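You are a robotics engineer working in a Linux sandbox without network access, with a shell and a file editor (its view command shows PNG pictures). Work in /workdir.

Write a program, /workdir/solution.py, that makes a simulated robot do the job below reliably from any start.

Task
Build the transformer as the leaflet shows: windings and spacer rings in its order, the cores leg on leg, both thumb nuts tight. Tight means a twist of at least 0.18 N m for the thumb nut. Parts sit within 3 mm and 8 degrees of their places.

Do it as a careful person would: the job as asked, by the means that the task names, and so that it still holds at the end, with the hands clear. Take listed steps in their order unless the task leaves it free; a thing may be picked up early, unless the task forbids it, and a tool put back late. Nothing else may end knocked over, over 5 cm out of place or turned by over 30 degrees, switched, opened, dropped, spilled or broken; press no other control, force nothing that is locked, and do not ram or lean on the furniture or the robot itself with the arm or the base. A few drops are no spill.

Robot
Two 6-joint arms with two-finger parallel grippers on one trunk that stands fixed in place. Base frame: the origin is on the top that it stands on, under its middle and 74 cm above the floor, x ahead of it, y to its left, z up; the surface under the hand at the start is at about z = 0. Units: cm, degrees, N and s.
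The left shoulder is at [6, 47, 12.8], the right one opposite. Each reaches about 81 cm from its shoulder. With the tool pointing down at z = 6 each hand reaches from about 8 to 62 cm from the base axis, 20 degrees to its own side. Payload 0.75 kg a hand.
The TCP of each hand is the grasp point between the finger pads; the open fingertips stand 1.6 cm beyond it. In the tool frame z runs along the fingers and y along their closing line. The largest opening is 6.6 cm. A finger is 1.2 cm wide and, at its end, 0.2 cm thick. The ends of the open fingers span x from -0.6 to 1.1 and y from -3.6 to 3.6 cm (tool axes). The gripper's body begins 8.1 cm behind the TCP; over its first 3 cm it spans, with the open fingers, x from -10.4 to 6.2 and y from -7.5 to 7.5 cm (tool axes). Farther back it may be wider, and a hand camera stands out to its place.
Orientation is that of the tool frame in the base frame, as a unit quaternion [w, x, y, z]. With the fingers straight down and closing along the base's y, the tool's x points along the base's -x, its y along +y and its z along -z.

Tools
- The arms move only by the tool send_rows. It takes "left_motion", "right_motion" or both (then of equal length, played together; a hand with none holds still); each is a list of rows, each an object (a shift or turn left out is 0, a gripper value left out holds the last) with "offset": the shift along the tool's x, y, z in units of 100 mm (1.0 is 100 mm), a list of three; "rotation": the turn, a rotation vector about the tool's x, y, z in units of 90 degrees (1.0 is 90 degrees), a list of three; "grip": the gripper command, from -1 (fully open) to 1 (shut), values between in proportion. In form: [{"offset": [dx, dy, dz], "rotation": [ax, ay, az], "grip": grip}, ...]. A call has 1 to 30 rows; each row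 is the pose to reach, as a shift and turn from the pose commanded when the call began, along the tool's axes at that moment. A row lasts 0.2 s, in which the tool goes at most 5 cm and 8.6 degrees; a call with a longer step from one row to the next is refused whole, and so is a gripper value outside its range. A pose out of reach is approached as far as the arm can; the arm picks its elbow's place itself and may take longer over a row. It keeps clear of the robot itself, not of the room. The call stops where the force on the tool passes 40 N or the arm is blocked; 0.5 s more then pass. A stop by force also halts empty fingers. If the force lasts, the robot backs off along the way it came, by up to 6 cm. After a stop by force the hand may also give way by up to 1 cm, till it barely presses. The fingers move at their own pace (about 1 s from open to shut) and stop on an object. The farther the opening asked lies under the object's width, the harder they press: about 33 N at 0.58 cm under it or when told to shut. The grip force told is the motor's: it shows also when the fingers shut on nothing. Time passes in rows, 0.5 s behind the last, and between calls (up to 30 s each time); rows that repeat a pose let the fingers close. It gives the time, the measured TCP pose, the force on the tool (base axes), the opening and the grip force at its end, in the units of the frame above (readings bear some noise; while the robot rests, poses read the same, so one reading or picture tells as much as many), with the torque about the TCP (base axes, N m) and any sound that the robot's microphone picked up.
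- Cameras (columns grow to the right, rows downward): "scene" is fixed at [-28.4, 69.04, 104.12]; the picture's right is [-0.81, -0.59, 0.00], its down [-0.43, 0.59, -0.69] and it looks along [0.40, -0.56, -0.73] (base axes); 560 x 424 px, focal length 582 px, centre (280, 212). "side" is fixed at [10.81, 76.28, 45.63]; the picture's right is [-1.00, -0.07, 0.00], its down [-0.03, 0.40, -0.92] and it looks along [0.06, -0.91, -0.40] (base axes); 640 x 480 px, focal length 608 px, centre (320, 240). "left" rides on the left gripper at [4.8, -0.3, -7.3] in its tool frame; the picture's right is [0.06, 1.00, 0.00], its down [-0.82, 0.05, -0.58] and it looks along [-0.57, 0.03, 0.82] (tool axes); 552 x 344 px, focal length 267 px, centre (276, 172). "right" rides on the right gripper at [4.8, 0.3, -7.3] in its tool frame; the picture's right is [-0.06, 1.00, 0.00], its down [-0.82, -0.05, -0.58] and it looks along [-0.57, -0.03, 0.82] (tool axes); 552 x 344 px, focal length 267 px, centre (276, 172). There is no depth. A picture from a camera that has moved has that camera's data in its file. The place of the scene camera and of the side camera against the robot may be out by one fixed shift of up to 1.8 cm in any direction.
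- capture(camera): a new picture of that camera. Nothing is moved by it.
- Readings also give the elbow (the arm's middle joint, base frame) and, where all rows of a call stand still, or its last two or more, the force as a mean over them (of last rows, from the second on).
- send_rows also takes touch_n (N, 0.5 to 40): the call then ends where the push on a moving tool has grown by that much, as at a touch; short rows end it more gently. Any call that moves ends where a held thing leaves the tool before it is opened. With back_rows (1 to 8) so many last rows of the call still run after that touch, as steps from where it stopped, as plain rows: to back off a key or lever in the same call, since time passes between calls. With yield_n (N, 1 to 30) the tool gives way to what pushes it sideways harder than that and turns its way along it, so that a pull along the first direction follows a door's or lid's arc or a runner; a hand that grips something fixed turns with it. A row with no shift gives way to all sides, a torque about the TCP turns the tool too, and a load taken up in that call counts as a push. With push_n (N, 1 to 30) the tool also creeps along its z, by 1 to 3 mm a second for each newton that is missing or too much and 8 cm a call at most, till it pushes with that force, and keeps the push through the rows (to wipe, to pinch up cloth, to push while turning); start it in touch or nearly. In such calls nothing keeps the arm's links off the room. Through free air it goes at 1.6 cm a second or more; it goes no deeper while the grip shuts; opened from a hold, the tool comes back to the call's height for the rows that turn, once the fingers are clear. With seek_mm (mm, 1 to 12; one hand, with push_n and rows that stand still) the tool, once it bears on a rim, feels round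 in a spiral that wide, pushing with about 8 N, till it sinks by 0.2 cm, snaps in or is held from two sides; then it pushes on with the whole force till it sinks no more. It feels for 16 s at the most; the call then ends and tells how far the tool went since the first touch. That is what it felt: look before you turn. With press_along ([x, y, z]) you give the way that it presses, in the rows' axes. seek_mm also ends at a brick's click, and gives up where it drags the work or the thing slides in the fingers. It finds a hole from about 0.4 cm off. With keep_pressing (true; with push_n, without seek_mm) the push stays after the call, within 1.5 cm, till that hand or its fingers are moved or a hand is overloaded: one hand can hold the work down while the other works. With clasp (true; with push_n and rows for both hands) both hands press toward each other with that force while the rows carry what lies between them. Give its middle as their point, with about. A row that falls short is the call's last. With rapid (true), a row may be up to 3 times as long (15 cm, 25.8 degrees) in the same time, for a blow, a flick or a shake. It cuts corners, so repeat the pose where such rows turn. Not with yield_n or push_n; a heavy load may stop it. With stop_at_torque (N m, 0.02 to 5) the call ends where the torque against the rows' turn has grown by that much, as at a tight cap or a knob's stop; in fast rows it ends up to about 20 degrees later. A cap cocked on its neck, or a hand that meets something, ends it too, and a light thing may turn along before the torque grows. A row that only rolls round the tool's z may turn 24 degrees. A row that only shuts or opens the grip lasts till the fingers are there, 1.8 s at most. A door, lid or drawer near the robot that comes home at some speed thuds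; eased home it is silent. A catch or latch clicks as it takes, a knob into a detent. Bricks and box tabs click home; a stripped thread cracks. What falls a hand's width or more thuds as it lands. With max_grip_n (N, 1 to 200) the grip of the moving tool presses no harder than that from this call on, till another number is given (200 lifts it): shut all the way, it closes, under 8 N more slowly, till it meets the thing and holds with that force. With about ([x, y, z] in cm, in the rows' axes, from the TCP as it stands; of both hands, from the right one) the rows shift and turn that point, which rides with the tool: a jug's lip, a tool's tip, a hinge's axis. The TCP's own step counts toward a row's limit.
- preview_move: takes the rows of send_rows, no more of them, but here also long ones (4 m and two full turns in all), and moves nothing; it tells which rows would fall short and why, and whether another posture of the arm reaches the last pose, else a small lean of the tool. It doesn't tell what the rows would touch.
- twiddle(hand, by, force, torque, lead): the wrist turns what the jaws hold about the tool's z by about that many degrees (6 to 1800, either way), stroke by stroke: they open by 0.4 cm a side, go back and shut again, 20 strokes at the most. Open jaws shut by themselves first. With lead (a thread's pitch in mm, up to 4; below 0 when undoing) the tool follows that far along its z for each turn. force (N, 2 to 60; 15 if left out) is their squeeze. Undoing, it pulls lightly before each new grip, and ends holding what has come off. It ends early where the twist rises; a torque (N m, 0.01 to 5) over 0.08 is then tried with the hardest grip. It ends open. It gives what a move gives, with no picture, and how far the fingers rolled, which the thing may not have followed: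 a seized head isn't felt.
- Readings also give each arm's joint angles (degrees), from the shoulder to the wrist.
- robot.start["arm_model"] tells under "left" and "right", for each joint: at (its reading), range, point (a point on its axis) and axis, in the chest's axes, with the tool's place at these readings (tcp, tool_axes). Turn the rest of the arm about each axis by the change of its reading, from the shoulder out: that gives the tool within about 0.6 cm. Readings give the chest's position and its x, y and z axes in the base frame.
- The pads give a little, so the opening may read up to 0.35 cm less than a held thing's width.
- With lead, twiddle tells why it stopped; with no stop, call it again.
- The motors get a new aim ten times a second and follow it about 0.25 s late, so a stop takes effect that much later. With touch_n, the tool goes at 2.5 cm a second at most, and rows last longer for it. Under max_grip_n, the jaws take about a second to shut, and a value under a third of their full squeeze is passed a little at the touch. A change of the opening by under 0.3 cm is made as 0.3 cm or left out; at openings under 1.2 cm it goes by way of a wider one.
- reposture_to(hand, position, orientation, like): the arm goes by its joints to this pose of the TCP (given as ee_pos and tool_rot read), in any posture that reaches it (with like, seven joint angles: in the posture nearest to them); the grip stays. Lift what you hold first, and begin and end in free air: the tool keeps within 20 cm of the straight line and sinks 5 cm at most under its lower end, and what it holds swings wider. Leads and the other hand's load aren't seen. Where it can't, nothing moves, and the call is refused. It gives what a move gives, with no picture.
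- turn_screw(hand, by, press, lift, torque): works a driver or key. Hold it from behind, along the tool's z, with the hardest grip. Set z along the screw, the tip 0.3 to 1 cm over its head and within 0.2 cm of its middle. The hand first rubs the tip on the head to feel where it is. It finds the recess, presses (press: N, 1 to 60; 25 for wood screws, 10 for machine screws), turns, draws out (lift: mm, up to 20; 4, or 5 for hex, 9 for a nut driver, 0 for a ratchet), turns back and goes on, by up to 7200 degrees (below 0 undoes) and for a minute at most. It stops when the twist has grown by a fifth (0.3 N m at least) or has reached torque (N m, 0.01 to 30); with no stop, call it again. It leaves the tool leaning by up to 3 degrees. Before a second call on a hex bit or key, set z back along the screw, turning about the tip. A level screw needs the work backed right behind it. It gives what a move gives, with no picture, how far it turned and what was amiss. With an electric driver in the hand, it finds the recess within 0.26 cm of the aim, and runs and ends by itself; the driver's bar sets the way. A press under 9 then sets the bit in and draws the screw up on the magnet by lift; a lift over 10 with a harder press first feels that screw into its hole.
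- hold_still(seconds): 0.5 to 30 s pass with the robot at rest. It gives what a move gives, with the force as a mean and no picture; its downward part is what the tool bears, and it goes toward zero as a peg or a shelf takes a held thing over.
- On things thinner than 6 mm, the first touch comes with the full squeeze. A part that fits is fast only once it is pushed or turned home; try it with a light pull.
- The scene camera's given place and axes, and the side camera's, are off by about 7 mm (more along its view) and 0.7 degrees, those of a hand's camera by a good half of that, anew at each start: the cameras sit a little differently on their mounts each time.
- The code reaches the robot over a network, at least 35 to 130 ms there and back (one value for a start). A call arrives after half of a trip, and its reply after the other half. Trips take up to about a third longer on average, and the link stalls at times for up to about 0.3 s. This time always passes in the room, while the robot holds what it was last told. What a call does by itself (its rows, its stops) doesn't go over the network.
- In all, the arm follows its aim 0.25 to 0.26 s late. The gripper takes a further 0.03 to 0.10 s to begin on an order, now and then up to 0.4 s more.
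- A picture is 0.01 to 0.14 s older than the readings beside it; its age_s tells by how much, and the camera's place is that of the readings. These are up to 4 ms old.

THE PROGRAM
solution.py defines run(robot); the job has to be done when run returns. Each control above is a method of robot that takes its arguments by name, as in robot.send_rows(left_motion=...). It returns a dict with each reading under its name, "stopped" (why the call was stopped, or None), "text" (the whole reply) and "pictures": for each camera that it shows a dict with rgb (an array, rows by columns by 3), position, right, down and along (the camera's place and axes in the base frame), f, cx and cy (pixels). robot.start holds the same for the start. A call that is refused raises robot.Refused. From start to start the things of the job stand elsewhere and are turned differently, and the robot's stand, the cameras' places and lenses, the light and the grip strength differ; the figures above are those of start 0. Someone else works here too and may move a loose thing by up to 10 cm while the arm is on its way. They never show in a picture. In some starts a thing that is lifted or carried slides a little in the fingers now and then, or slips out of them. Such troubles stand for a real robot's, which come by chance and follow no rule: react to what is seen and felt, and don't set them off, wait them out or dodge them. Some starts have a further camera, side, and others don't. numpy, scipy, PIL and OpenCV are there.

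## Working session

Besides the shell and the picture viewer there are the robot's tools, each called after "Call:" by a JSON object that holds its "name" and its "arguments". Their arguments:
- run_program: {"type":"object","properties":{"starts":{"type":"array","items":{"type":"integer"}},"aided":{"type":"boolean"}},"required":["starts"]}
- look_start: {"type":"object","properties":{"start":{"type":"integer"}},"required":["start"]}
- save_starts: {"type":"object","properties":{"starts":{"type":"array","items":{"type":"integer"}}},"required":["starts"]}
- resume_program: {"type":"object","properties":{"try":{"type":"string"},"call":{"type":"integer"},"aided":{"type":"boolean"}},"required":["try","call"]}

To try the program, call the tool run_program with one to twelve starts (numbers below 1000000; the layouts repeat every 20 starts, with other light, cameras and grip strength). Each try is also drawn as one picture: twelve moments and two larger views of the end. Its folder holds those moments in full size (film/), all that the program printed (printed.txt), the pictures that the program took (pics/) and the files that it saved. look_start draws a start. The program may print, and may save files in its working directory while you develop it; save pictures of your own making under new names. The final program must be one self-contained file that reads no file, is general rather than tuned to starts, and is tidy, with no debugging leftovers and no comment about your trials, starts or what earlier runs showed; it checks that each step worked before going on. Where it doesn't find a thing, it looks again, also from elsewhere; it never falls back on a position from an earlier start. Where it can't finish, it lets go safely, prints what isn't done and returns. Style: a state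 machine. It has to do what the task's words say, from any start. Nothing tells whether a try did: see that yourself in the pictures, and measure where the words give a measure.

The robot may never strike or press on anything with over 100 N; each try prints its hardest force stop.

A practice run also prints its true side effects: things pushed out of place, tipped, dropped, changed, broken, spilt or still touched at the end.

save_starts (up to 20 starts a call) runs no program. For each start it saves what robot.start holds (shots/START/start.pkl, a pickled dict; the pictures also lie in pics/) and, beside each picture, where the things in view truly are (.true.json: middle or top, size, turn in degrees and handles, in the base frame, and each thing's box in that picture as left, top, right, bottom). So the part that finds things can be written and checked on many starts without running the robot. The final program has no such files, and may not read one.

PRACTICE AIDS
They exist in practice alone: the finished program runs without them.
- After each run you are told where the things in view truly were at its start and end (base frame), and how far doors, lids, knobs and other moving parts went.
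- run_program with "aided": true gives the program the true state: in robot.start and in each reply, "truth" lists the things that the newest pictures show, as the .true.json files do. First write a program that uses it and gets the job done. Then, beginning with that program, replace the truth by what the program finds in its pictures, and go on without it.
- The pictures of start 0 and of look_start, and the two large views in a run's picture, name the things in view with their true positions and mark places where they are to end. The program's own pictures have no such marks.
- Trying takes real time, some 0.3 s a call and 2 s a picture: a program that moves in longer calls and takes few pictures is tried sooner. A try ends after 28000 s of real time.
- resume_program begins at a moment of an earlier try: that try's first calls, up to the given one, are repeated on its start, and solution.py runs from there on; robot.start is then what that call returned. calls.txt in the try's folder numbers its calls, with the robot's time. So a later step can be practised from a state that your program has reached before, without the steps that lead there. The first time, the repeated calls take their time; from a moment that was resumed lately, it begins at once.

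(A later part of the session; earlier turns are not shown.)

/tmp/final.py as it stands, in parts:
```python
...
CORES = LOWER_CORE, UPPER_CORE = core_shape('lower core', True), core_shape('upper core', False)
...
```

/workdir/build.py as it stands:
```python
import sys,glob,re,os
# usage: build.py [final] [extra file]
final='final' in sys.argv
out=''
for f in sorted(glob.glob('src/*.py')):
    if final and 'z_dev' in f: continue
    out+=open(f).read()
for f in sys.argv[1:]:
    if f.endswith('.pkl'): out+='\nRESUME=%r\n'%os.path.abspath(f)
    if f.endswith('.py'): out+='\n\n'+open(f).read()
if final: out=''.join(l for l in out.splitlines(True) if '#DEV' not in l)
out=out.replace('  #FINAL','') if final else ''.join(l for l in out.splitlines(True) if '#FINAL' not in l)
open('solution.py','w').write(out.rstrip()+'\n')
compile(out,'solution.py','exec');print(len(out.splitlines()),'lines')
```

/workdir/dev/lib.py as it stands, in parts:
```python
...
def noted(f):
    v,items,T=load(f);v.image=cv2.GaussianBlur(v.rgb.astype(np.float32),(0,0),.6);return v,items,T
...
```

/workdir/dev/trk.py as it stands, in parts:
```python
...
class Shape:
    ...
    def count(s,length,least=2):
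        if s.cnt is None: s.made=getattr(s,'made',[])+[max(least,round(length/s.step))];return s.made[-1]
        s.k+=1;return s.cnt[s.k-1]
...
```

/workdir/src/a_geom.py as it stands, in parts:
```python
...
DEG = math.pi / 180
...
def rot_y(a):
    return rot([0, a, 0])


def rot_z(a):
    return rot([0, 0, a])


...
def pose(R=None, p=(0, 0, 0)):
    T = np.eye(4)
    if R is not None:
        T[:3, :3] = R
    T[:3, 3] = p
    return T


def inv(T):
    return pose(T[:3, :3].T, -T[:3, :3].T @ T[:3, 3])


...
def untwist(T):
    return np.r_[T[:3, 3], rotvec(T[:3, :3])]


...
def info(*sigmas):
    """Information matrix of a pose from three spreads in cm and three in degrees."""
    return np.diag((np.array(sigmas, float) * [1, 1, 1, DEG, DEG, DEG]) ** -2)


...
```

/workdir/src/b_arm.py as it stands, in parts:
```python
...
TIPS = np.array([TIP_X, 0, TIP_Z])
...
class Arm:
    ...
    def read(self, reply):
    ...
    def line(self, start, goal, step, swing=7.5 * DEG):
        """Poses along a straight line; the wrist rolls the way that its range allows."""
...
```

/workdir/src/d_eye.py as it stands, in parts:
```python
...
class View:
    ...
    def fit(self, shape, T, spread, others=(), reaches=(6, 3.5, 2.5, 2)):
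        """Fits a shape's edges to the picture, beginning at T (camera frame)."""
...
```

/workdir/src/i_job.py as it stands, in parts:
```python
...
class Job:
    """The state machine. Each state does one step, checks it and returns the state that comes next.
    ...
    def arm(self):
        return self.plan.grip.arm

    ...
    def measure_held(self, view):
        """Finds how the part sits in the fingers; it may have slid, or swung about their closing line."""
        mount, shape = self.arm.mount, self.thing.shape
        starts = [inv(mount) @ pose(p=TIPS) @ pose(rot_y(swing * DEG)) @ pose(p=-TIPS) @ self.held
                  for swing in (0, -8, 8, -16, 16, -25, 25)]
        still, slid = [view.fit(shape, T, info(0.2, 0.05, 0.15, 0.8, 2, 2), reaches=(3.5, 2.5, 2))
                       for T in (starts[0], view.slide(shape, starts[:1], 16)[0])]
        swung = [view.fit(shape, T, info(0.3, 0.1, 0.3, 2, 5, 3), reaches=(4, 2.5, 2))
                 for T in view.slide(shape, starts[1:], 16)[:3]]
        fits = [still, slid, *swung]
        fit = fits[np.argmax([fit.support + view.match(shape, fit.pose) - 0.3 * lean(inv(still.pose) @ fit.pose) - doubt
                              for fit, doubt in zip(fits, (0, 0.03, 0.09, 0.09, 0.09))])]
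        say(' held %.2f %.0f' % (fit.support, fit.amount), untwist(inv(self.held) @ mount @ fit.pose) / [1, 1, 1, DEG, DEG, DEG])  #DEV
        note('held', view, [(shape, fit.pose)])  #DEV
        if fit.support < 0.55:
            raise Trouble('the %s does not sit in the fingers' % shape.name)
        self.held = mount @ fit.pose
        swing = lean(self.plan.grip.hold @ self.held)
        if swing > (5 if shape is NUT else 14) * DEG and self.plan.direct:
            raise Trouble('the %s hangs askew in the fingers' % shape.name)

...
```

```bash
cd /workdir && export OMP_NUM_THREADS=1; python3 - <<'E'
p='src/i_job.py';s=open(p).read()
a='''        """Finds how the part sits in the fingers; it may have slid, or swung about their closing line."""
        mount, shape = self.arm.mount, self.thing.shape
        starts = [inv(mount) @ pose(p=TIPS) @ pose(rot_y(swing * DEG)) @ pose(p=-TIPS) @ self.held
                  for swing in (0, -8, 8, -16, 16, -25, 25)]
'''
b='''        """Finds how the part sits in the fingers; it may have slid, swung about their closing line, or spun."""
        mount, shape = self.arm.mount, self.thing.shape
        starts = [inv(mount) @ pose(p=TIPS) @ pose(rot_y(swing * DEG)) @ pose(p=-TIPS) @ self.held
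                  for swing in (0, -8, 8, -16, 16, -25, 25)]
        starts += [starts[0] @ pose(rot_z(spin * DEG)) for spin in (-3, 3, -6, 6, -9, 9) if shape in CORES]
'''
assert s.count(a)==1
open(p,'w').write(s.replace(a,b))
E
cat > dev/theld.py <<'E'
exec(open('/workdir/dev/lib.py').read())
import types
def note(*a): pass
OUT=[]
def say(*a): OUT.append(a)
n=0
for d in sorted(glob.glob('/workdir/runs/'+sys.argv[1]+'*')):
    prev=None
    for f in sorted(glob.glob(d+'/n/*_held.pkl')):
        v,items,_=noted(f);sh,T=items[0][:2]
        if sh in CORES and prev is not None and prev[0] is sh and int(os.path.basename(f)[:3])-prev[2]<=2:
            j=types.SimpleNamespace(arm=v.arm,thing=types.SimpleNamespace(shape=sh),held=v.arm.mount@prev[1],plan=types.SimpleNamespace(direct=False,grip=types.SimpleNamespace(hold=np.eye(4))))
            try: Job.measure_held(j,v)
            except Trouble as t: print(f,t)
            N=inv(v.arm.mount)@j.held;dd=untwist(inv(T)@N)/[1,1,1,DEG,DEG,DEG];n+=1
            old=v.fit(sh,T,info(.001,.001,.001,.01,.01,.01),reaches=(2,)).support
            if np.abs(dd[:3]).max()>0.03 or np.abs(dd[3:]).max()>0.5 or old<0.8: print(f[14:],sh.name,'old %.2f new'%old,OUT[-1][0],dd.round(2))
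            T=N
        prev=(sh,T,int(os.path.basename(f)[:3]))
print(n,'checked')
E
(timeout 560 python3 dev/theld.py 036 > /tmp/h1.txt 2>&1 &) ; timeout 560 python3 dev/theld.py 034 > /tmp/h2.txt 2>&1; sleep 20; cat /tmp/h1.txt /tmp/h2.txt | cut -c1-150
```

```text
036_start122/n/005_held.pkl lower core old 0.69 new  held 0.86 81 [ 0.07 -0.08 -0.05  1.25 -0.41  3.14]
036_start122/n/007_held.pkl lower core old 0.70 new  held 0.95 82 [ 0.07 -0.08 -0.05  1.17 -0.42  3.13]
036_start122/n/009_held.pkl lower core old 0.68 new  held 0.90 82 [ 0.1  -0.09 -0.08  0.98 -0.73  2.99]
036_start122/n/011_held.pkl lower core old 0.71 new  held 0.84 79 [ 0.   -0.1   0.01  1.06  0.73  3.34]
036_start122/n/013_held.pkl lower core old 0.70 new  held 0.90 79 [-0.03 -0.07  0.02  1.2   0.2   2.96]
036_start122/n/015_held.pkl lower core old 0.69 new  held 0.89 77 [-0.02 -0.09  0.01  1.16  0.13  3.15]
036_start122/n/017_held.pkl lower core old 0.75 new  held 0.84 76 [-0.06 -0.08  0.04  1.32  0.44  3.32]
036_start122/n/019_held.pkl lower core old 0.73 new  held 0.80 74 [-0.08 -0.05  0.06  1.89  0.61  3.2 ]
036_start122/n/021_held.pkl lower core old 0.74 new  held 0.76 74 [-0.14 -0.05  0.09  1.6   0.46  3.03]
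036_start122/n/023_held.pkl lower core old 0.68 new  held 0.85 74 [-0.11 -0.11  0.11  1.89  1.95  4.4 ]
036_start126/n/007_held.pkl lower core old 0.79 new  held 0.78 83 [ 0. -0. -0. -0. -0.  0.]
036_start139/n/007_held.pkl lower core old 0.76 new  held 0.78 83 [-0. -0. -0. -0.  0.  0.]
036_start151/n/007_held.pkl lower core old 0.71 new  held 0.72 80 [-0.  0.  0.  0. -0. -0.]
83 checked
/workdir/runs/034_start103/n/004_held.pkl the lower core does not sit in the fingers
034_start103/n/004_held.pkl lower core old 0.98 new  held 0.35 90 [ 1.04  0.16 -1.94 -0.14 -0.47 -6.59]
/workdir/runs/034_start103/n/005_held.pkl the lower core does not sit in the fingers
034_start103/n/005_held.pkl lower core old 0.94 new  held 0.45 91 [ 1.02  0.15 -1.92 -0.25 -0.36 -6.63]
/workdir/runs/034_start103/n/007_held.pkl the lower core does not sit in the fingers
034_start103/n/007_held.pkl lower core old 0.88 new  held 0.49 93 [ 1.02  0.19 -1.93  0.04 -0.31 -6.54]
/workdir/runs/034_start103/n/009_held.pkl the lower core does not sit in the fingers
034_start103/n/009_held.pkl lower core old 0.91 new  held 0.43 89 [ 1.05  0.18 -1.94  0.12 -0.57 -6.29]
/workdir/runs/034_start103/n/011_held.pkl the lower core does not sit in the fingers
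034_start103/n/011_held.pkl lower core old 0.88 new  held 0.41 92 [ 1.03  0.19 -1.93  0.08 -0.4  -6.52]
/workdir/runs/034_start103/n/013_held.pkl the lower core does not sit in the fingers
034_start103/n/013_held.pkl lower core old 0.94 new  held 0.44 90 [ 1.06  0.17 -1.94 -0.06 -0.68 -6.44]
034_start110/n/005_held.pkl lower core old 0.76 new  held 0.75 82 [-0.  0.  0.  0.  0. -0.]
034_start110/n/007_held.pkl lower core old 0.69 new  held 0.69 82 [-0.  0.  0.  0. -0.  0.]
034_start115/n/007_held.pkl lower core old 0.78 new  held 0.76 85 [-0. -0.  0. -0.  0.  0.]
034_start118/n/008_held.pkl lower core old 0.82 new  held 0.93 77 [ 0.    0.02 -0.   -1.13  0.   -1.35]
75 checked
```

```bash
cd /workdir && ls runs/034_start103/n | head -5 | tr '\n' ' '; echo; grep -E "^PLAN lower|put_down" runs/034_start103/log.txt | head -3 | cut -c1-110; python3 build.py final && python3 dev/lint.py solution.py; grep -nE "\b(say|note_all|log_move|log_play|snapshot|pickle|truth|TRUTH|DEV|FINAL|traceback)\b|open\(" solution.py; rm -rf runs/03[0-4]_*/pics; du -sh runs
```

```text
001_close.pkl 002_held.pkl 003_close.pkl 004_held.pkl 005_held.pkl 
PLAN lower core left cost 2.2 pitch 0 tilt 0 False 4.4 [45.17 17.09  1.54] [24.  6.  0.] 0
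[62] put_down
PLAN lower core right cost 0.1 pitch 0 tilt 0 True 4.4 [24.04  6.23  1.54] [ 33.3  -13.76   0.8 ] 0
2431 lines
unused globals ['run']
unused attrs set()
long lines 0 120
blank runs []
7.9G	runs
```

Call:
{"name": "run_program", "arguments": {"starts": [130,132,135,137,142,154,158,160,164,165,171,193]}}

```text
start 130: the program ran to its end; ended at 1045 s after 576 calls; force stops 0; side effects: none; picture: runs/037_start130/film.png
truly, at the start (base frame, cm): transformer base middle [29.2, -5.4, 4.4], turned 45.0 degrees; ferrite core middle [31.7, 20.1, 1.6], turned 82.0 degrees; ferrite core middle [12.3, 19.6, 1.6], turned -94.0 degrees; coil former middle [11.0, -13.9, 2.2], turned 62.0 degrees; copper winding middle [15.2, 9.5, 0.7], turned -49.0 degrees; spacer ring middle [25.7, -23.4, 1.6], turned -86.0 degrees; taped winding middle [28.2, 8.3, 0.6], turned 123.0 degrees; spacer ring middle [26.2, -30.6, 1.6], turned -86.0 degrees; red winding middle [32.9, -22.9, 1.8], turned -86.0 degrees; clamp bar middle [13.3, -23.5, 0.5], turned 50.0 degrees; thumb nut middle [17.6, 0.1, 0.7], turned -42.0 degrees; thumb nut middle [40.4, -36.2, 0.7], turned 18.0 degrees; transformer leaflet middle [49.7, -5.3, 13.3], turned -89.0 degrees; ribbed parts rest middle [29.5, -26.7, 0.7], turned -86.0 degrees; yellow fuse middle [29.9, 34.0, 2.6], turned -90.0 degrees; orange fuse middle [25.9, 34.0, 2.6], turned -90.0 degrees
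truly, at the end (base frame, cm): transformer base middle [29.0, -5.7, 4.4], turned 43.0 degrees; ferrite core middle [29.0, -5.7, 2.4], turned 43.0 degrees; ferrite core middle [29.0, -5.7, 5.5], turned 43.0 degrees; coil former middle [29.0, -5.7, 3.9], turned 19.0 degrees; copper winding middle [29.1, -5.6, 2.6], turned -41.0 degrees; spacer ring middle [29.0, -5.7, 4.9], turned -50.0 degrees; taped winding middle [29.0, -5.7, 4.2], turned 45.0 degrees; spacer ring middle [29.0, -5.7, 3.4], turned -47.0 degrees; red winding middle [29.0, -5.7, 5.5], turned 136.0 degrees; clamp bar middle [29.1, -5.7, 7.5], turned 43.0 degrees; thumb nut middle [32.7, -2.2, 8.6], turned -71.0 degrees; thumb nut middle [25.4, -9.1, 8.6], turned 55.0 degrees; orange fuse middle [29.9, 40.4, 2.6], turned -90.0 degrees; driver card middle [34.3, 40.4, 3.2], turned -90.0 degrees; yellow fuse middle [29.9, 34.0, 2.6], turned -90.0 degrees; orange fuse middle [25.9, 40.4, 2.6], turned -90.0 degrees
Setback: the fingers missed the taped winding
A thumb nut is tight: 0.29 N m.
A thumb nut is tight: 0.30 N m.
The transformer is built.

start 132: the program ran to its end; ended at 1123 s after 631 calls; force stops 0; side effects: none; picture: runs/037_start132/film.png
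truly, at the start (base frame, cm): transformer base middle [27.7, 4.9, 4.4], turned 6.0 degrees; ferrite core middle [16.5, -3.2, 1.6], turned 102.0 degrees; ferrite core middle [34.0, 24.5, 1.6], turned -128.0 degrees; coil former middle [23.0, 35.9, 2.2], turned -170.0 degrees; copper winding middle [39.9, 4.4, 0.7], turned 19.0 degrees; spacer ring middle [31.3, -11.2, 1.6], turned -101.0 degrees; taped winding middle [28.9, 14.9, 0.6], turned -14.0 degrees; spacer ring middle [30.0, -18.3, 1.6], turned -101.0 degrees; red winding middle [38.4, -12.6, 1.8], turned -101.0 degrees; clamp bar middle [48.2, -32.1, 0.5], turned -69.0 degrees; thumb nut middle [23.4, -25.1, 0.7], turned 109.0 degrees; thumb nut middle [12.7, -30.9, 0.7], turned 45.0 degrees; ribbed parts rest middle [34.2, -15.4, 0.7], turned -101.0 degrees; transformer leaflet middle [54.3, 7.3, 13.3], turned -90.0 degrees; orange fuse middle [30.9, 44.0, 2.6], turned -90.0 degrees; yellow fuse middle [34.9, 44.0, 2.6], turned -90.0 degrees
truly, at the end (base frame, cm): transformer base middle [27.5, 5.0, 4.4], turned 4.0 degrees; ferrite core middle [27.5, 5.0, 2.4], turned -176.0 degrees; ferrite core middle [27.4, 5.0, 5.5], turned 4.0 degrees; coil former middle [27.4, 5.0, 3.9], turned -77.0 degrees; copper winding middle [27.5, 5.1, 2.6], turned -175.0 degrees; spacer ring middle [27.4, 5.0, 4.9], turned -88.0 degrees; taped winding middle [27.4, 5.0, 4.2], turned 51.0 degrees; spacer ring middle [27.4, 5.0, 3.4], turned -87.0 degrees; red winding middle [27.4, 5.0, 5.5], turned 93.0 degrees; clamp bar middle [27.5, 5.0, 7.5], turned -177.0 degrees; thumb nut middle [22.5, 4.7, 8.6], turned 150.0 degrees; thumb nut middle [32.5, 5.3, 8.6], turned -140.0 degrees; yellow fuse middle [34.9, 44.0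, 2.6], turned -90.0 degrees; orange fuse middle [30.9, 44.0, 2.6], turned -90.0 degrees; control card middle [39.3, 44.0, 3.2], turned -90.0 degrees; short terminal block middle [26.5, 44.0, 2.4], turned -90.0 degrees
Setback: the fingers missed the thumb nut
A thumb nut is tight: 0.26 N m.
A thumb nut is tight: 0.28 N m.
The transformer is built.

start 135: the program ran to its end; ended at 1046 s after 578 calls; force stops 0; side effects: none; picture: runs/037_start135/film.png
truly, at the start (base frame, cm): transformer base middle [26.2, -6.7, 4.4], turned -107.0 degrees; ferrite core middle [27.2, 6.4, 1.6], turned -173.0 degrees; ferrite core middle [29.9, 13.8, 1.6], turned -72.0 degrees; coil former middle [40.0, 3.1, 2.2], turned 86.0 degrees; copper winding middle [11.1, 3.9, 0.7], turned -142.0 degrees; spacer ring middle [29.3, -20.0, 1.6], turned -89.0 degrees; taped winding middle [42.1, 16.3, 0.6], turned 77.0 degrees; spacer ring middle [29.5, -27.2, 1.6], turned -89.0 degrees; red winding middle [36.5, -19.9, 1.8], turned -89.0 degrees; clamp bar middle [24.9, -45.6, 0.5], turned 11.0 degrees; thumb nut middle [36.9, -37.1, 0.7], turned -99.0 degrees; thumb nut middle [39.7, -7.9, 0.7], turned -41.0 degrees; ribbed parts rest middle [33.0, -23.5, 0.7], turned -89.0 degrees; transformer leaflet middle [56.2, -8.9, 13.3], turned -89.0 degrees; yellow fuse middle [34.9, 34.0, 2.6], turned -90.0 degrees; orange fuse middle [30.9, 34.0, 2.6], turned -90.0 degrees
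truly, at the end (base frame, cm): transformer base middle [26.0, -6.6, 4.4], turned -111.0 degrees; ferrite core middle [26.0, -6.6, 2.4], turned -111.0 degrees; ferrite core middle [26.0, -6.6, 5.5], turned -112.0 degrees; coil former middle [26.0, -6.7, 3.9], turned 24.0 degrees; copper winding middle [26.0, -6.7, 2.6], turned -128.0 degrees; spacer ring middle [25.9, -6.7, 4.9], turned -21.0 degrees; taped winding middle [25.9, -6.7, 4.2], turned -139.0 degrees; spacer ring middle [26.0, -6.7, 3.4], turned -21.0 degrees; red winding middle [26.0, -6.7, 5.5], turned -20.0 degrees; clamp bar middle [26.0, -6.6, 7.5], turned 69.0 degrees; thumb nut middle [24.2, -11.3, 8.6], turned -67.0 degrees; thumb nut middle [27.7, -2.0, 8.6], turned -107.0 degrees; orange fuse middle [30.9, 40.4, 2.6], turned -90.0 degrees; yellow fuse middle [34.9, 34.0, 2.6], turned -90.0 degrees; orange fuse middle [30.9, 34.0, 2.6], turned -90.0 degrees; control card middle [39.3, 34.0, 3.2], turned -90.0 degrees
A thumb nut is tight: 0.30 N m.
A thumb nut is tight: 0.29 N m.
The transformer is built.

start 137: the program ran to its end; ended at 1087 s after 624 calls; force stops 0; side effects: none; picture: runs/037_start137/film.png
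truly, at the start (base frame, cm): transformer base middle [31.0, 2.5, 4.4], turned 47.0 degrees; ferrite core middle [37.8, 25.5, 1.6], turned -72.0 degrees; ferrite core middle [26.4, 16.1, 1.6], turned -123.0 degrees; coil former middle [36.2, 15.9, 2.2], turned 115.0 degrees; copper winding middle [46.8, 20.8, 0.7], turned -156.0 degrees; spacer ring middle [29.5, -12.9, 1.6], turned -96.0 degrees; taped winding middle [14.1, 28.1, 0.6], turned -52.0 degrees; spacer ring middle [28.7, -20.1, 1.6], turned -96.0 degrees; red winding middle [36.7, -13.7, 1.8], turned -96.0 degrees; clamp bar middle [35.1, -33.9, 0.5], turned 160.0 degrees; thumb nut middle [44.7, -5.5, 0.7], turned -59.0 degrees; thumb nut middle [16.3, -17.8, 0.7], turned -96.0 degrees; ribbed parts rest middle [32.7, -16.9, 0.7], turned -96.0 degrees; orange fuse middle [35.9, 39.0, 2.6], turned -90.0 degrees; short terminal block middle [31.5, 39.0, 2.4], turned -90.0 degrees; yellow fuse middle [39.9, 39.0, 2.6], turned -90.0 degrees
truly, at the end (base frame, cm): transformer base middle [30.9, 2.7, 4.4], turned 49.0 degrees; ferrite core middle [30.9, 2.7, 2.4], turned -131.0 degrees; ferrite core middle [30.9, 2.8, 5.5], turned -131.0 degrees; coil former middle [30.9, 2.8, 3.9], turned 22.0 degrees; copper winding middle [30.9, 2.8, 2.6], turned 139.0 degrees; spacer ring middle [30.9, 2.8, 4.9], turned -42.0 degrees; taped winding middle [30.9, 2.8, 4.2], turned -109.0 degrees; spacer ring middle [31.0, 2.8, 3.4], turned -41.0 degrees; red winding middle [30.9, 2.8, 5.5], turned -40.0 degrees; clamp bar middle [30.9, 2.7, 7.5], turned -131.0 degrees; thumb nut middle [27.7, -1.1, 8.6], turned -48.0 degrees; thumb nut middle [34.2, 6.4, 8.6], turned 178.0 degrees; orange fuse middle [35.9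, 39.0, 2.6], turned -90.0 degrees; yellow fuse middle [39.9, 39.0, 2.6], turned -90.0 degrees; short terminal block middle [31.5, 39.0, 2.4], turned -90.0 degrees; long terminal block middle [31.5, 45.4, 2.4], turned -90.0 degrees
Setback: the coil former is not where it was
A thumb nut is tight: 0.28 N m.
A thumb nut is tight: 0.29 N m.
The transformer is built.

start 142: the program ran to its end; ended at 1206 s after 653 calls; force stops 0; side effects: none; picture: runs/037_start142/film.png
truly, at the start (base frame, cm): transformer base middle [23.3, -2.5, 4.4], turned -84.0 degrees; ferrite core middle [37.3, 6.6, 1.6], turned 121.0 degrees; ferrite core middle [14.8, 12.7, 1.6], turned -81.0 degrees; coil former middle [30.0, 29.6, 2.2], turned 74.0 degrees; copper winding middle [1.9, 9.9, 0.7], turned 45.0 degrees; spacer ring middle [23.1, -21.4, 1.6], turned -62.0 degrees; taped winding middle [25.5, 16.4, 0.6], turned 176.0 degrees; spacer ring middle [26.5, -27.7, 1.6], turned -62.0 degrees; red winding middle [29.4, -18.0, 1.8], turned -62.0 degrees; clamp bar middle [12.6, -2.1, 0.5], turned -70.0 degrees; thumb nut middle [14.1, -37.4, 0.7], turned 90.0 degrees; thumb nut middle [34.4, -4.6, 0.7], turned 0.0 degrees; control card middle [34.3, 39.0, 3.2], turned -90.0 degrees; yellow fuse middle [29.9, 39.0, 2.6], turned -90.0 degrees; driver card middle [34.3, 45.4, 3.2], turned -90.0 degrees; orange fuse middle [29.9, 45.4, 2.6], turned -90.0 degrees
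truly, at the end (base frame, cm): transformer base middle [23.2, -2.4, 4.4], turned -86.0 degrees; ferrite core middle [23.3, -2.5, 2.4], turned 94.0 degrees; ferrite core middle [23.2, -2.5, 5.5], turned -87.0 degrees; coil former middle [23.2, -2.5, 3.9], turned 42.0 degrees; copper winding middle [23.1, -2.4, 2.6], turned -79.0 degrees; spacer ring middle [23.2, -2.5, 4.9], turned 4.0 degrees; taped winding middle [23.2, -2.5, 4.2], turned 144.0 degrees; spacer ring middle [23.2, -2.4, 3.4], turned 2.0 degrees; red winding middle [23.1, -2.5, 5.5], turned 7.0 degrees; clamp bar middle [23.2, -2.4, 7.5], turned -86.0 degrees; thumb nut middle [23.6, -7.4, 8.6], turned -164.0 degrees; thumb nut middle [22.9, 2.6, 8.6], turned 8.0 degrees; yellow fuse middle [29.9, 39.0, 2.6], turned -90.0 degrees; control card middle [34.3, 39.0, 3.2], turned -90.0 degrees; orange fuse middle [29.9, 45.4, 2.6], turned -90.0 degrees; driver card middle [34.3, 45.4, 3.2], turned -90.0 degrees
Setback: the coil former is not where it was
Setback: the thumb nut is not on its stud
A thumb nut is tight: 0.29 N m.
A thumb nut is tight: 0.29 N m.
The transformer is built.

start 154: the program ran to its end; ended at 1047 s after 624 calls; force stops 0; side effects: none; picture: runs/037_start154/film.png
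truly, at the start (base frame, cm): 
truly, at the end (base frame, cm): transformer base middle [30.0, -0.1, 4.4], turned 125.0 degrees; ferrite core middle [30.0, -0.2, 2.4], turned -55.0 degrees; ferrite core middle [30.0, -0.2, 5.5], turned -55.0 degrees; coil former middle [30.0, -0.2, 3.9], turned 19.0 degrees; copper winding middle [29.9, -0.2, 2.6], turned 162.0 degrees; spacer ring middle [30.0, -0.2, 4.9], turned 34.0 degrees; taped winding middle [30.0, -0.2, 4.2], turned 129.0 degrees; spacer ring middle [29.9, -0.2, 3.4], turned 39.0 degrees; red winding middle [29.9, -0.2, 5.5], turned -143.0 degrees; clamp bar middle [30.0, -0.1, 7.5], turned -55.0 degrees; thumb nut middle [27.1, 3.9, 8.6], turned -63.0 degrees; thumb nut middle [32.9, -4.2, 8.6], turned 71.0 degrees; orange fuse middle [29.9, 40.4, 2.6], turned -90.0 degrees; driver card middle [34.3, 40.4, 3.2], turned -90.0 degrees; yellow fuse middle [29.9, 34.0, 2.6], turned -90.0 degrees; control card middle [34.3, 34.0, 3.2], turned -90.0 degrees
A thumb nut is tight: 0.28 N m.
A thumb nut is tight: 0.29 N m.
The transformer is built.

start 158: the program ran to its end; ended at 1117 s after 629 calls; force stops 0; side effects: none; picture: runs/037_start158/film.png
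truly, at the start (base frame, cm): 
truly, at the end (base frame, cm): transformer base middle [32.7, -0.8, 4.4], turned -5.0 degrees; ferrite core middle [32.7, -0.7, 2.4], turned 175.0 degrees; ferrite core middle [32.6, -0.7, 5.5], turned -4.0 degrees; coil former middle [32.6, -0.7, 3.9], turned 54.0 degrees; copper winding middle [32.6, -0.6, 2.6], turned 89.0 degrees; spacer ring middle [32.6, -0.7, 4.9], turned -101.0 degrees; taped winding middle [32.6, -0.6, 4.2], turned -57.0 degrees; spacer ring middle [32.6, -0.6, 3.4], turned -96.0 degrees; red winding middle [32.7, -0.7, 5.5], turned -99.0 degrees; clamp bar middle [32.6, -0.8, 7.5], turned 176.0 degrees; thumb nut middle [37.7, -1.2, 8.6], turned -106.0 degrees; thumb nut middle [27.7, -0.4, 8.6], turned -61.0 degrees; orange fuse middle [30.9, 44.0, 2.6], turned -90.0 degrees; yellow fuse middle [34.9, 44.0, 2.6], turned -90.0 degrees; control card middle [39.3, 44.0, 3.2], turned -90.0 degrees; short terminal block middle [26.5, 44.0, 2.4], turned -90.0 degrees
Setback: the upper core is not where it was
A thumb nut is tight: 0.29 N m.
A thumb nut is tight: 0.28 N m.
The transformer is built.

start 160: the program ran to its end; ended at 996 s after 578 calls; force stops 0; side effects: none; picture: runs/037_start160/film.png
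truly, at the start (base frame, cm): 
truly, at the end (base frame, cm): transformer base middle [30.1, 2.3, 4.4], turned -74.0 degrees; ferrite core middle [30.1, 2.3, 2.4], turned 106.0 degrees; ferrite core middle [30.1, 2.3, 5.5], turned -74.0 degrees; coil former middle [30.0, 2.3, 3.9], turned -104.0 degrees; copper winding middle [30.0, 2.4, 2.6], turned 29.0 degrees; spacer ring middle [30.0, 2.4, 4.9], turned 40.0 degrees; taped winding middle [30.0, 2.4, 4.2], turned 64.0 degrees; spacer ring middle [30.1, 2.3, 3.4], turned 19.0 degrees; red winding middle [30.1, 2.3, 5.5], turned -162.0 degrees; clamp bar middle [30.2, 2.3, 7.5], turned 106.0 degrees; thumb nut middle [31.5, -2.5, 8.6], turned -106.0 degrees; thumb nut middle [28.8, 7.1, 8.6], turned 171.0 degrees; yellow fuse middle [34.9, 44.0, 2.6], turned -90.0 degrees; orange fuse middle [30.9, 44.0, 2.6], turned -90.0 degrees; control card middle [39.3, 44.0, 3.2], turned -90.0 degrees; short terminal block middle [26.5, 44.0, 2.4], turned -90.0 degrees
A thumb nut is tight: 0.30 N m.
A thumb nut is tight: 0.29 N m.
The transformer is built.

start 164: the program ran to its end; ended at 1069 s after 609 calls; force stops 0; side effects: none; picture: runs/037_start164/film.png
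truly, at the start (base frame, cm): 
truly, at the end (base frame, cm): transformer base middle [15.9, 3.1, 4.4], turned 19.0 degrees; ferrite core middle [16.0, 3.1, 2.4], turned 19.0 degrees; ferrite core middle [16.0, 3.2, 5.5], turned -160.0 degrees; coil former middle [16.0, 3.1, 3.9], turned -85.0 degrees; copper winding middle [16.1, 3.1, 2.6], turned 98.0 degrees; spacer ring middle [16.0, 3.2, 4.9], turned -72.0 degrees; taped winding middle [16.0, 3.2, 4.2], turned 81.0 degrees; spacer ring middle [16.1, 3.2, 3.4], turned -85.0 degrees; red winding middle [16.0, 3.1, 5.5], turned 111.0 degrees; clamp bar middle [16.0, 3.1, 7.5], turned -161.0 degrees; thumb nut middle [20.6, 4.8, 8.6], turned -128.0 degrees; thumb nut middle [11.2, 1.5, 8.6], turned 25.0 degrees; yellow fuse middle [29.9, 44.0, 2.6], turned -90.0 degrees; control card middle [34.3, 44.0, 3.2], turned -90.0 degrees; orange fuse middle [25.9, 44.0, 2.6], turned -90.0 degrees; orange fuse middle [29.8, 50.4, 2.6], turned -90.0 degrees
Setback: the fingers missed the lower core
A thumb nut is tight: 0.28 N m.
A thumb nut is tight: 0.28 N m.
The transformer is built.

start 165: the program ran to its end; ended at 1164 s after 660 calls; force stops 0; side effects: none; picture: runs/037_start165/film.png
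truly, at the start (base frame, cm): 
truly, at the end (base frame, cm): transformer base middle [35.4, -9.9, 4.4], turned -119.0 degrees; ferrite core middle [35.4, -9.9, 2.4], turned 61.0 degrees; ferrite core middle [35.3, -9.9, 5.5], turned -118.0 degrees; coil former middle [35.3, -9.9, 3.9], turned -9.0 degrees; copper winding middle [35.3, -10.0, 2.6], turned -12.0 degrees; spacer ring middle [35.3, -9.9, 4.9], turned -29.0 degrees; taped winding middle [35.3, -9.9, 4.2], turned -168.0 degrees; spacer ring middle [35.3, -10.0, 3.4], turned -29.0 degrees; red winding middle [35.3, -9.9, 5.5], turned -19.0 degrees; clamp bar middle [35.4, -9.9, 7.5], turned -118.0 degrees; thumb nut middle [33.0, -14.3, 8.6], turned -62.0 degrees; thumb nut middle [37.8, -5.5, 8.6], turned 80.0 degrees; orange fuse middle [34.9, 35.4, 2.6], turned -90.0 degrees; orange fuse middle [30.9, 35.4, 2.6], turned -90.0 degrees; driver card middle [39.3, 35.4, 3.2], turned -90.0 degrees; long terminal block middle [26.5, 35.4, 2.4], turned -90.0 degrees
Setback: the right arm was stopped on its way
The lower core is no longer in the fingers.
Setback: the right arm was stopped on its way
The copper winding is no longer in the fingers.
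A thumb nut is tight: 0.28 N m.
A thumb nut is tight: 0.30 N m.
The transformer is built.

start 171: the program ran to its end; ended at 1101 s after 621 calls; force stops 0; side effects: none; picture: runs/037_start171/film.png
truly, at the start (base frame, cm): 
truly, at the end (base frame, cm): transformer base middle [6.5, 23.0, 4.4], turned -91.0 degrees; ferrite core middle [6.5, 23.0, 2.4], turned -91.0 degrees; ferrite core middle [6.5, 23.1, 5.5], turned -91.0 degrees; coil former middle [6.5, 23.0, 3.9], turned 169.0 degrees; copper winding middle [6.5, 23.1, 2.6], turned -23.0 degrees; spacer ring middle [6.5, 23.1, 3.4], turned 176.0 degrees; taped winding middle [6.5, 23.1, 4.2], turned 22.0 degrees; spacer ring middle [6.4, 23.1, 4.9], turned 20.0 degrees; red winding middle [6.5, 23.1, 5.5], turned 77.0 degrees; clamp bar middle [6.5, 23.0, 7.5], turned -92.0 degrees; thumb nut middle [6.3, 18.0, 8.6], turned -7.0 degrees; thumb nut middle [6.6, 28.0, 8.6], turned 98.0 degrees; yellow fuse middle [34.9, 44.0, 2.6], turned -90.0 degrees; orange fuse middle [30.9, 44.0, 2.6], turned -90.0 degrees; control card middle [39.3, 44.0, 3.2], turned -90.0 degrees; short terminal block middle [26.5, 44.0, 2.4], turned -90.0 degrees
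Setback: the coil former is not where it was
Setback: the right arm was stopped on its way
The red winding is no longer in the fingers.
A thumb nut is tight: 0.28 N m.
A thumb nut is tight: 0.29 N m.
The transformer is built.

start 193: the program ran to its end; ended at 1052 s after 610 calls; force stops 0; side effects: none; picture: runs/037_start193/film.png
truly, at the start (base frame, cm): 
truly, at the end (base frame, cm): transformer base middle [37.3, -3.7, 4.4], turned -9.0 degrees; ferrite core middle [37.2, -3.7, 2.4], turned 171.0 degrees; ferrite core middle [37.3, -3.6, 5.5], turned -10.0 degrees; coil former middle [37.2, -3.6, 3.9], turned -33.0 degrees; copper winding middle [37.2, -3.6, 2.6], turned -3.0 degrees; spacer ring middle [37.3, -3.6, 4.9], turned -96.0 degrees; taped winding middle [37.3, -3.6, 4.2], turned -139.0 degrees; spacer ring middle [37.2, -3.7, 3.4], turned -101.0 degrees; red winding middle [37.3, -3.6, 5.5], turned 84.0 degrees; clamp bar middle [37.3, -3.6, 7.5], turned 171.0 degrees; thumb nut middle [32.3, -2.9, 8.6], turned 129.0 degrees; thumb nut middle [42.2, -4.5, 8.6], turned 138.0 degrees; orange fuse middle [35.9, 40.4, 2.6], turned -90.0 degrees; orange fuse middle [39.9, 40.4, 2.6], turned -90.0 degrees; orange fuse middle [35.9, 34.0, 2.6], turned -90.0 degrees; long terminal block middle [31.5, 40.4, 2.4], turned -90.0 degrees
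Setback: the spacer ring is not in its place
A thumb nut is tight: 0.29 N m.
A thumb nut is tight: 0.29 N m.
The transformer is built.
```

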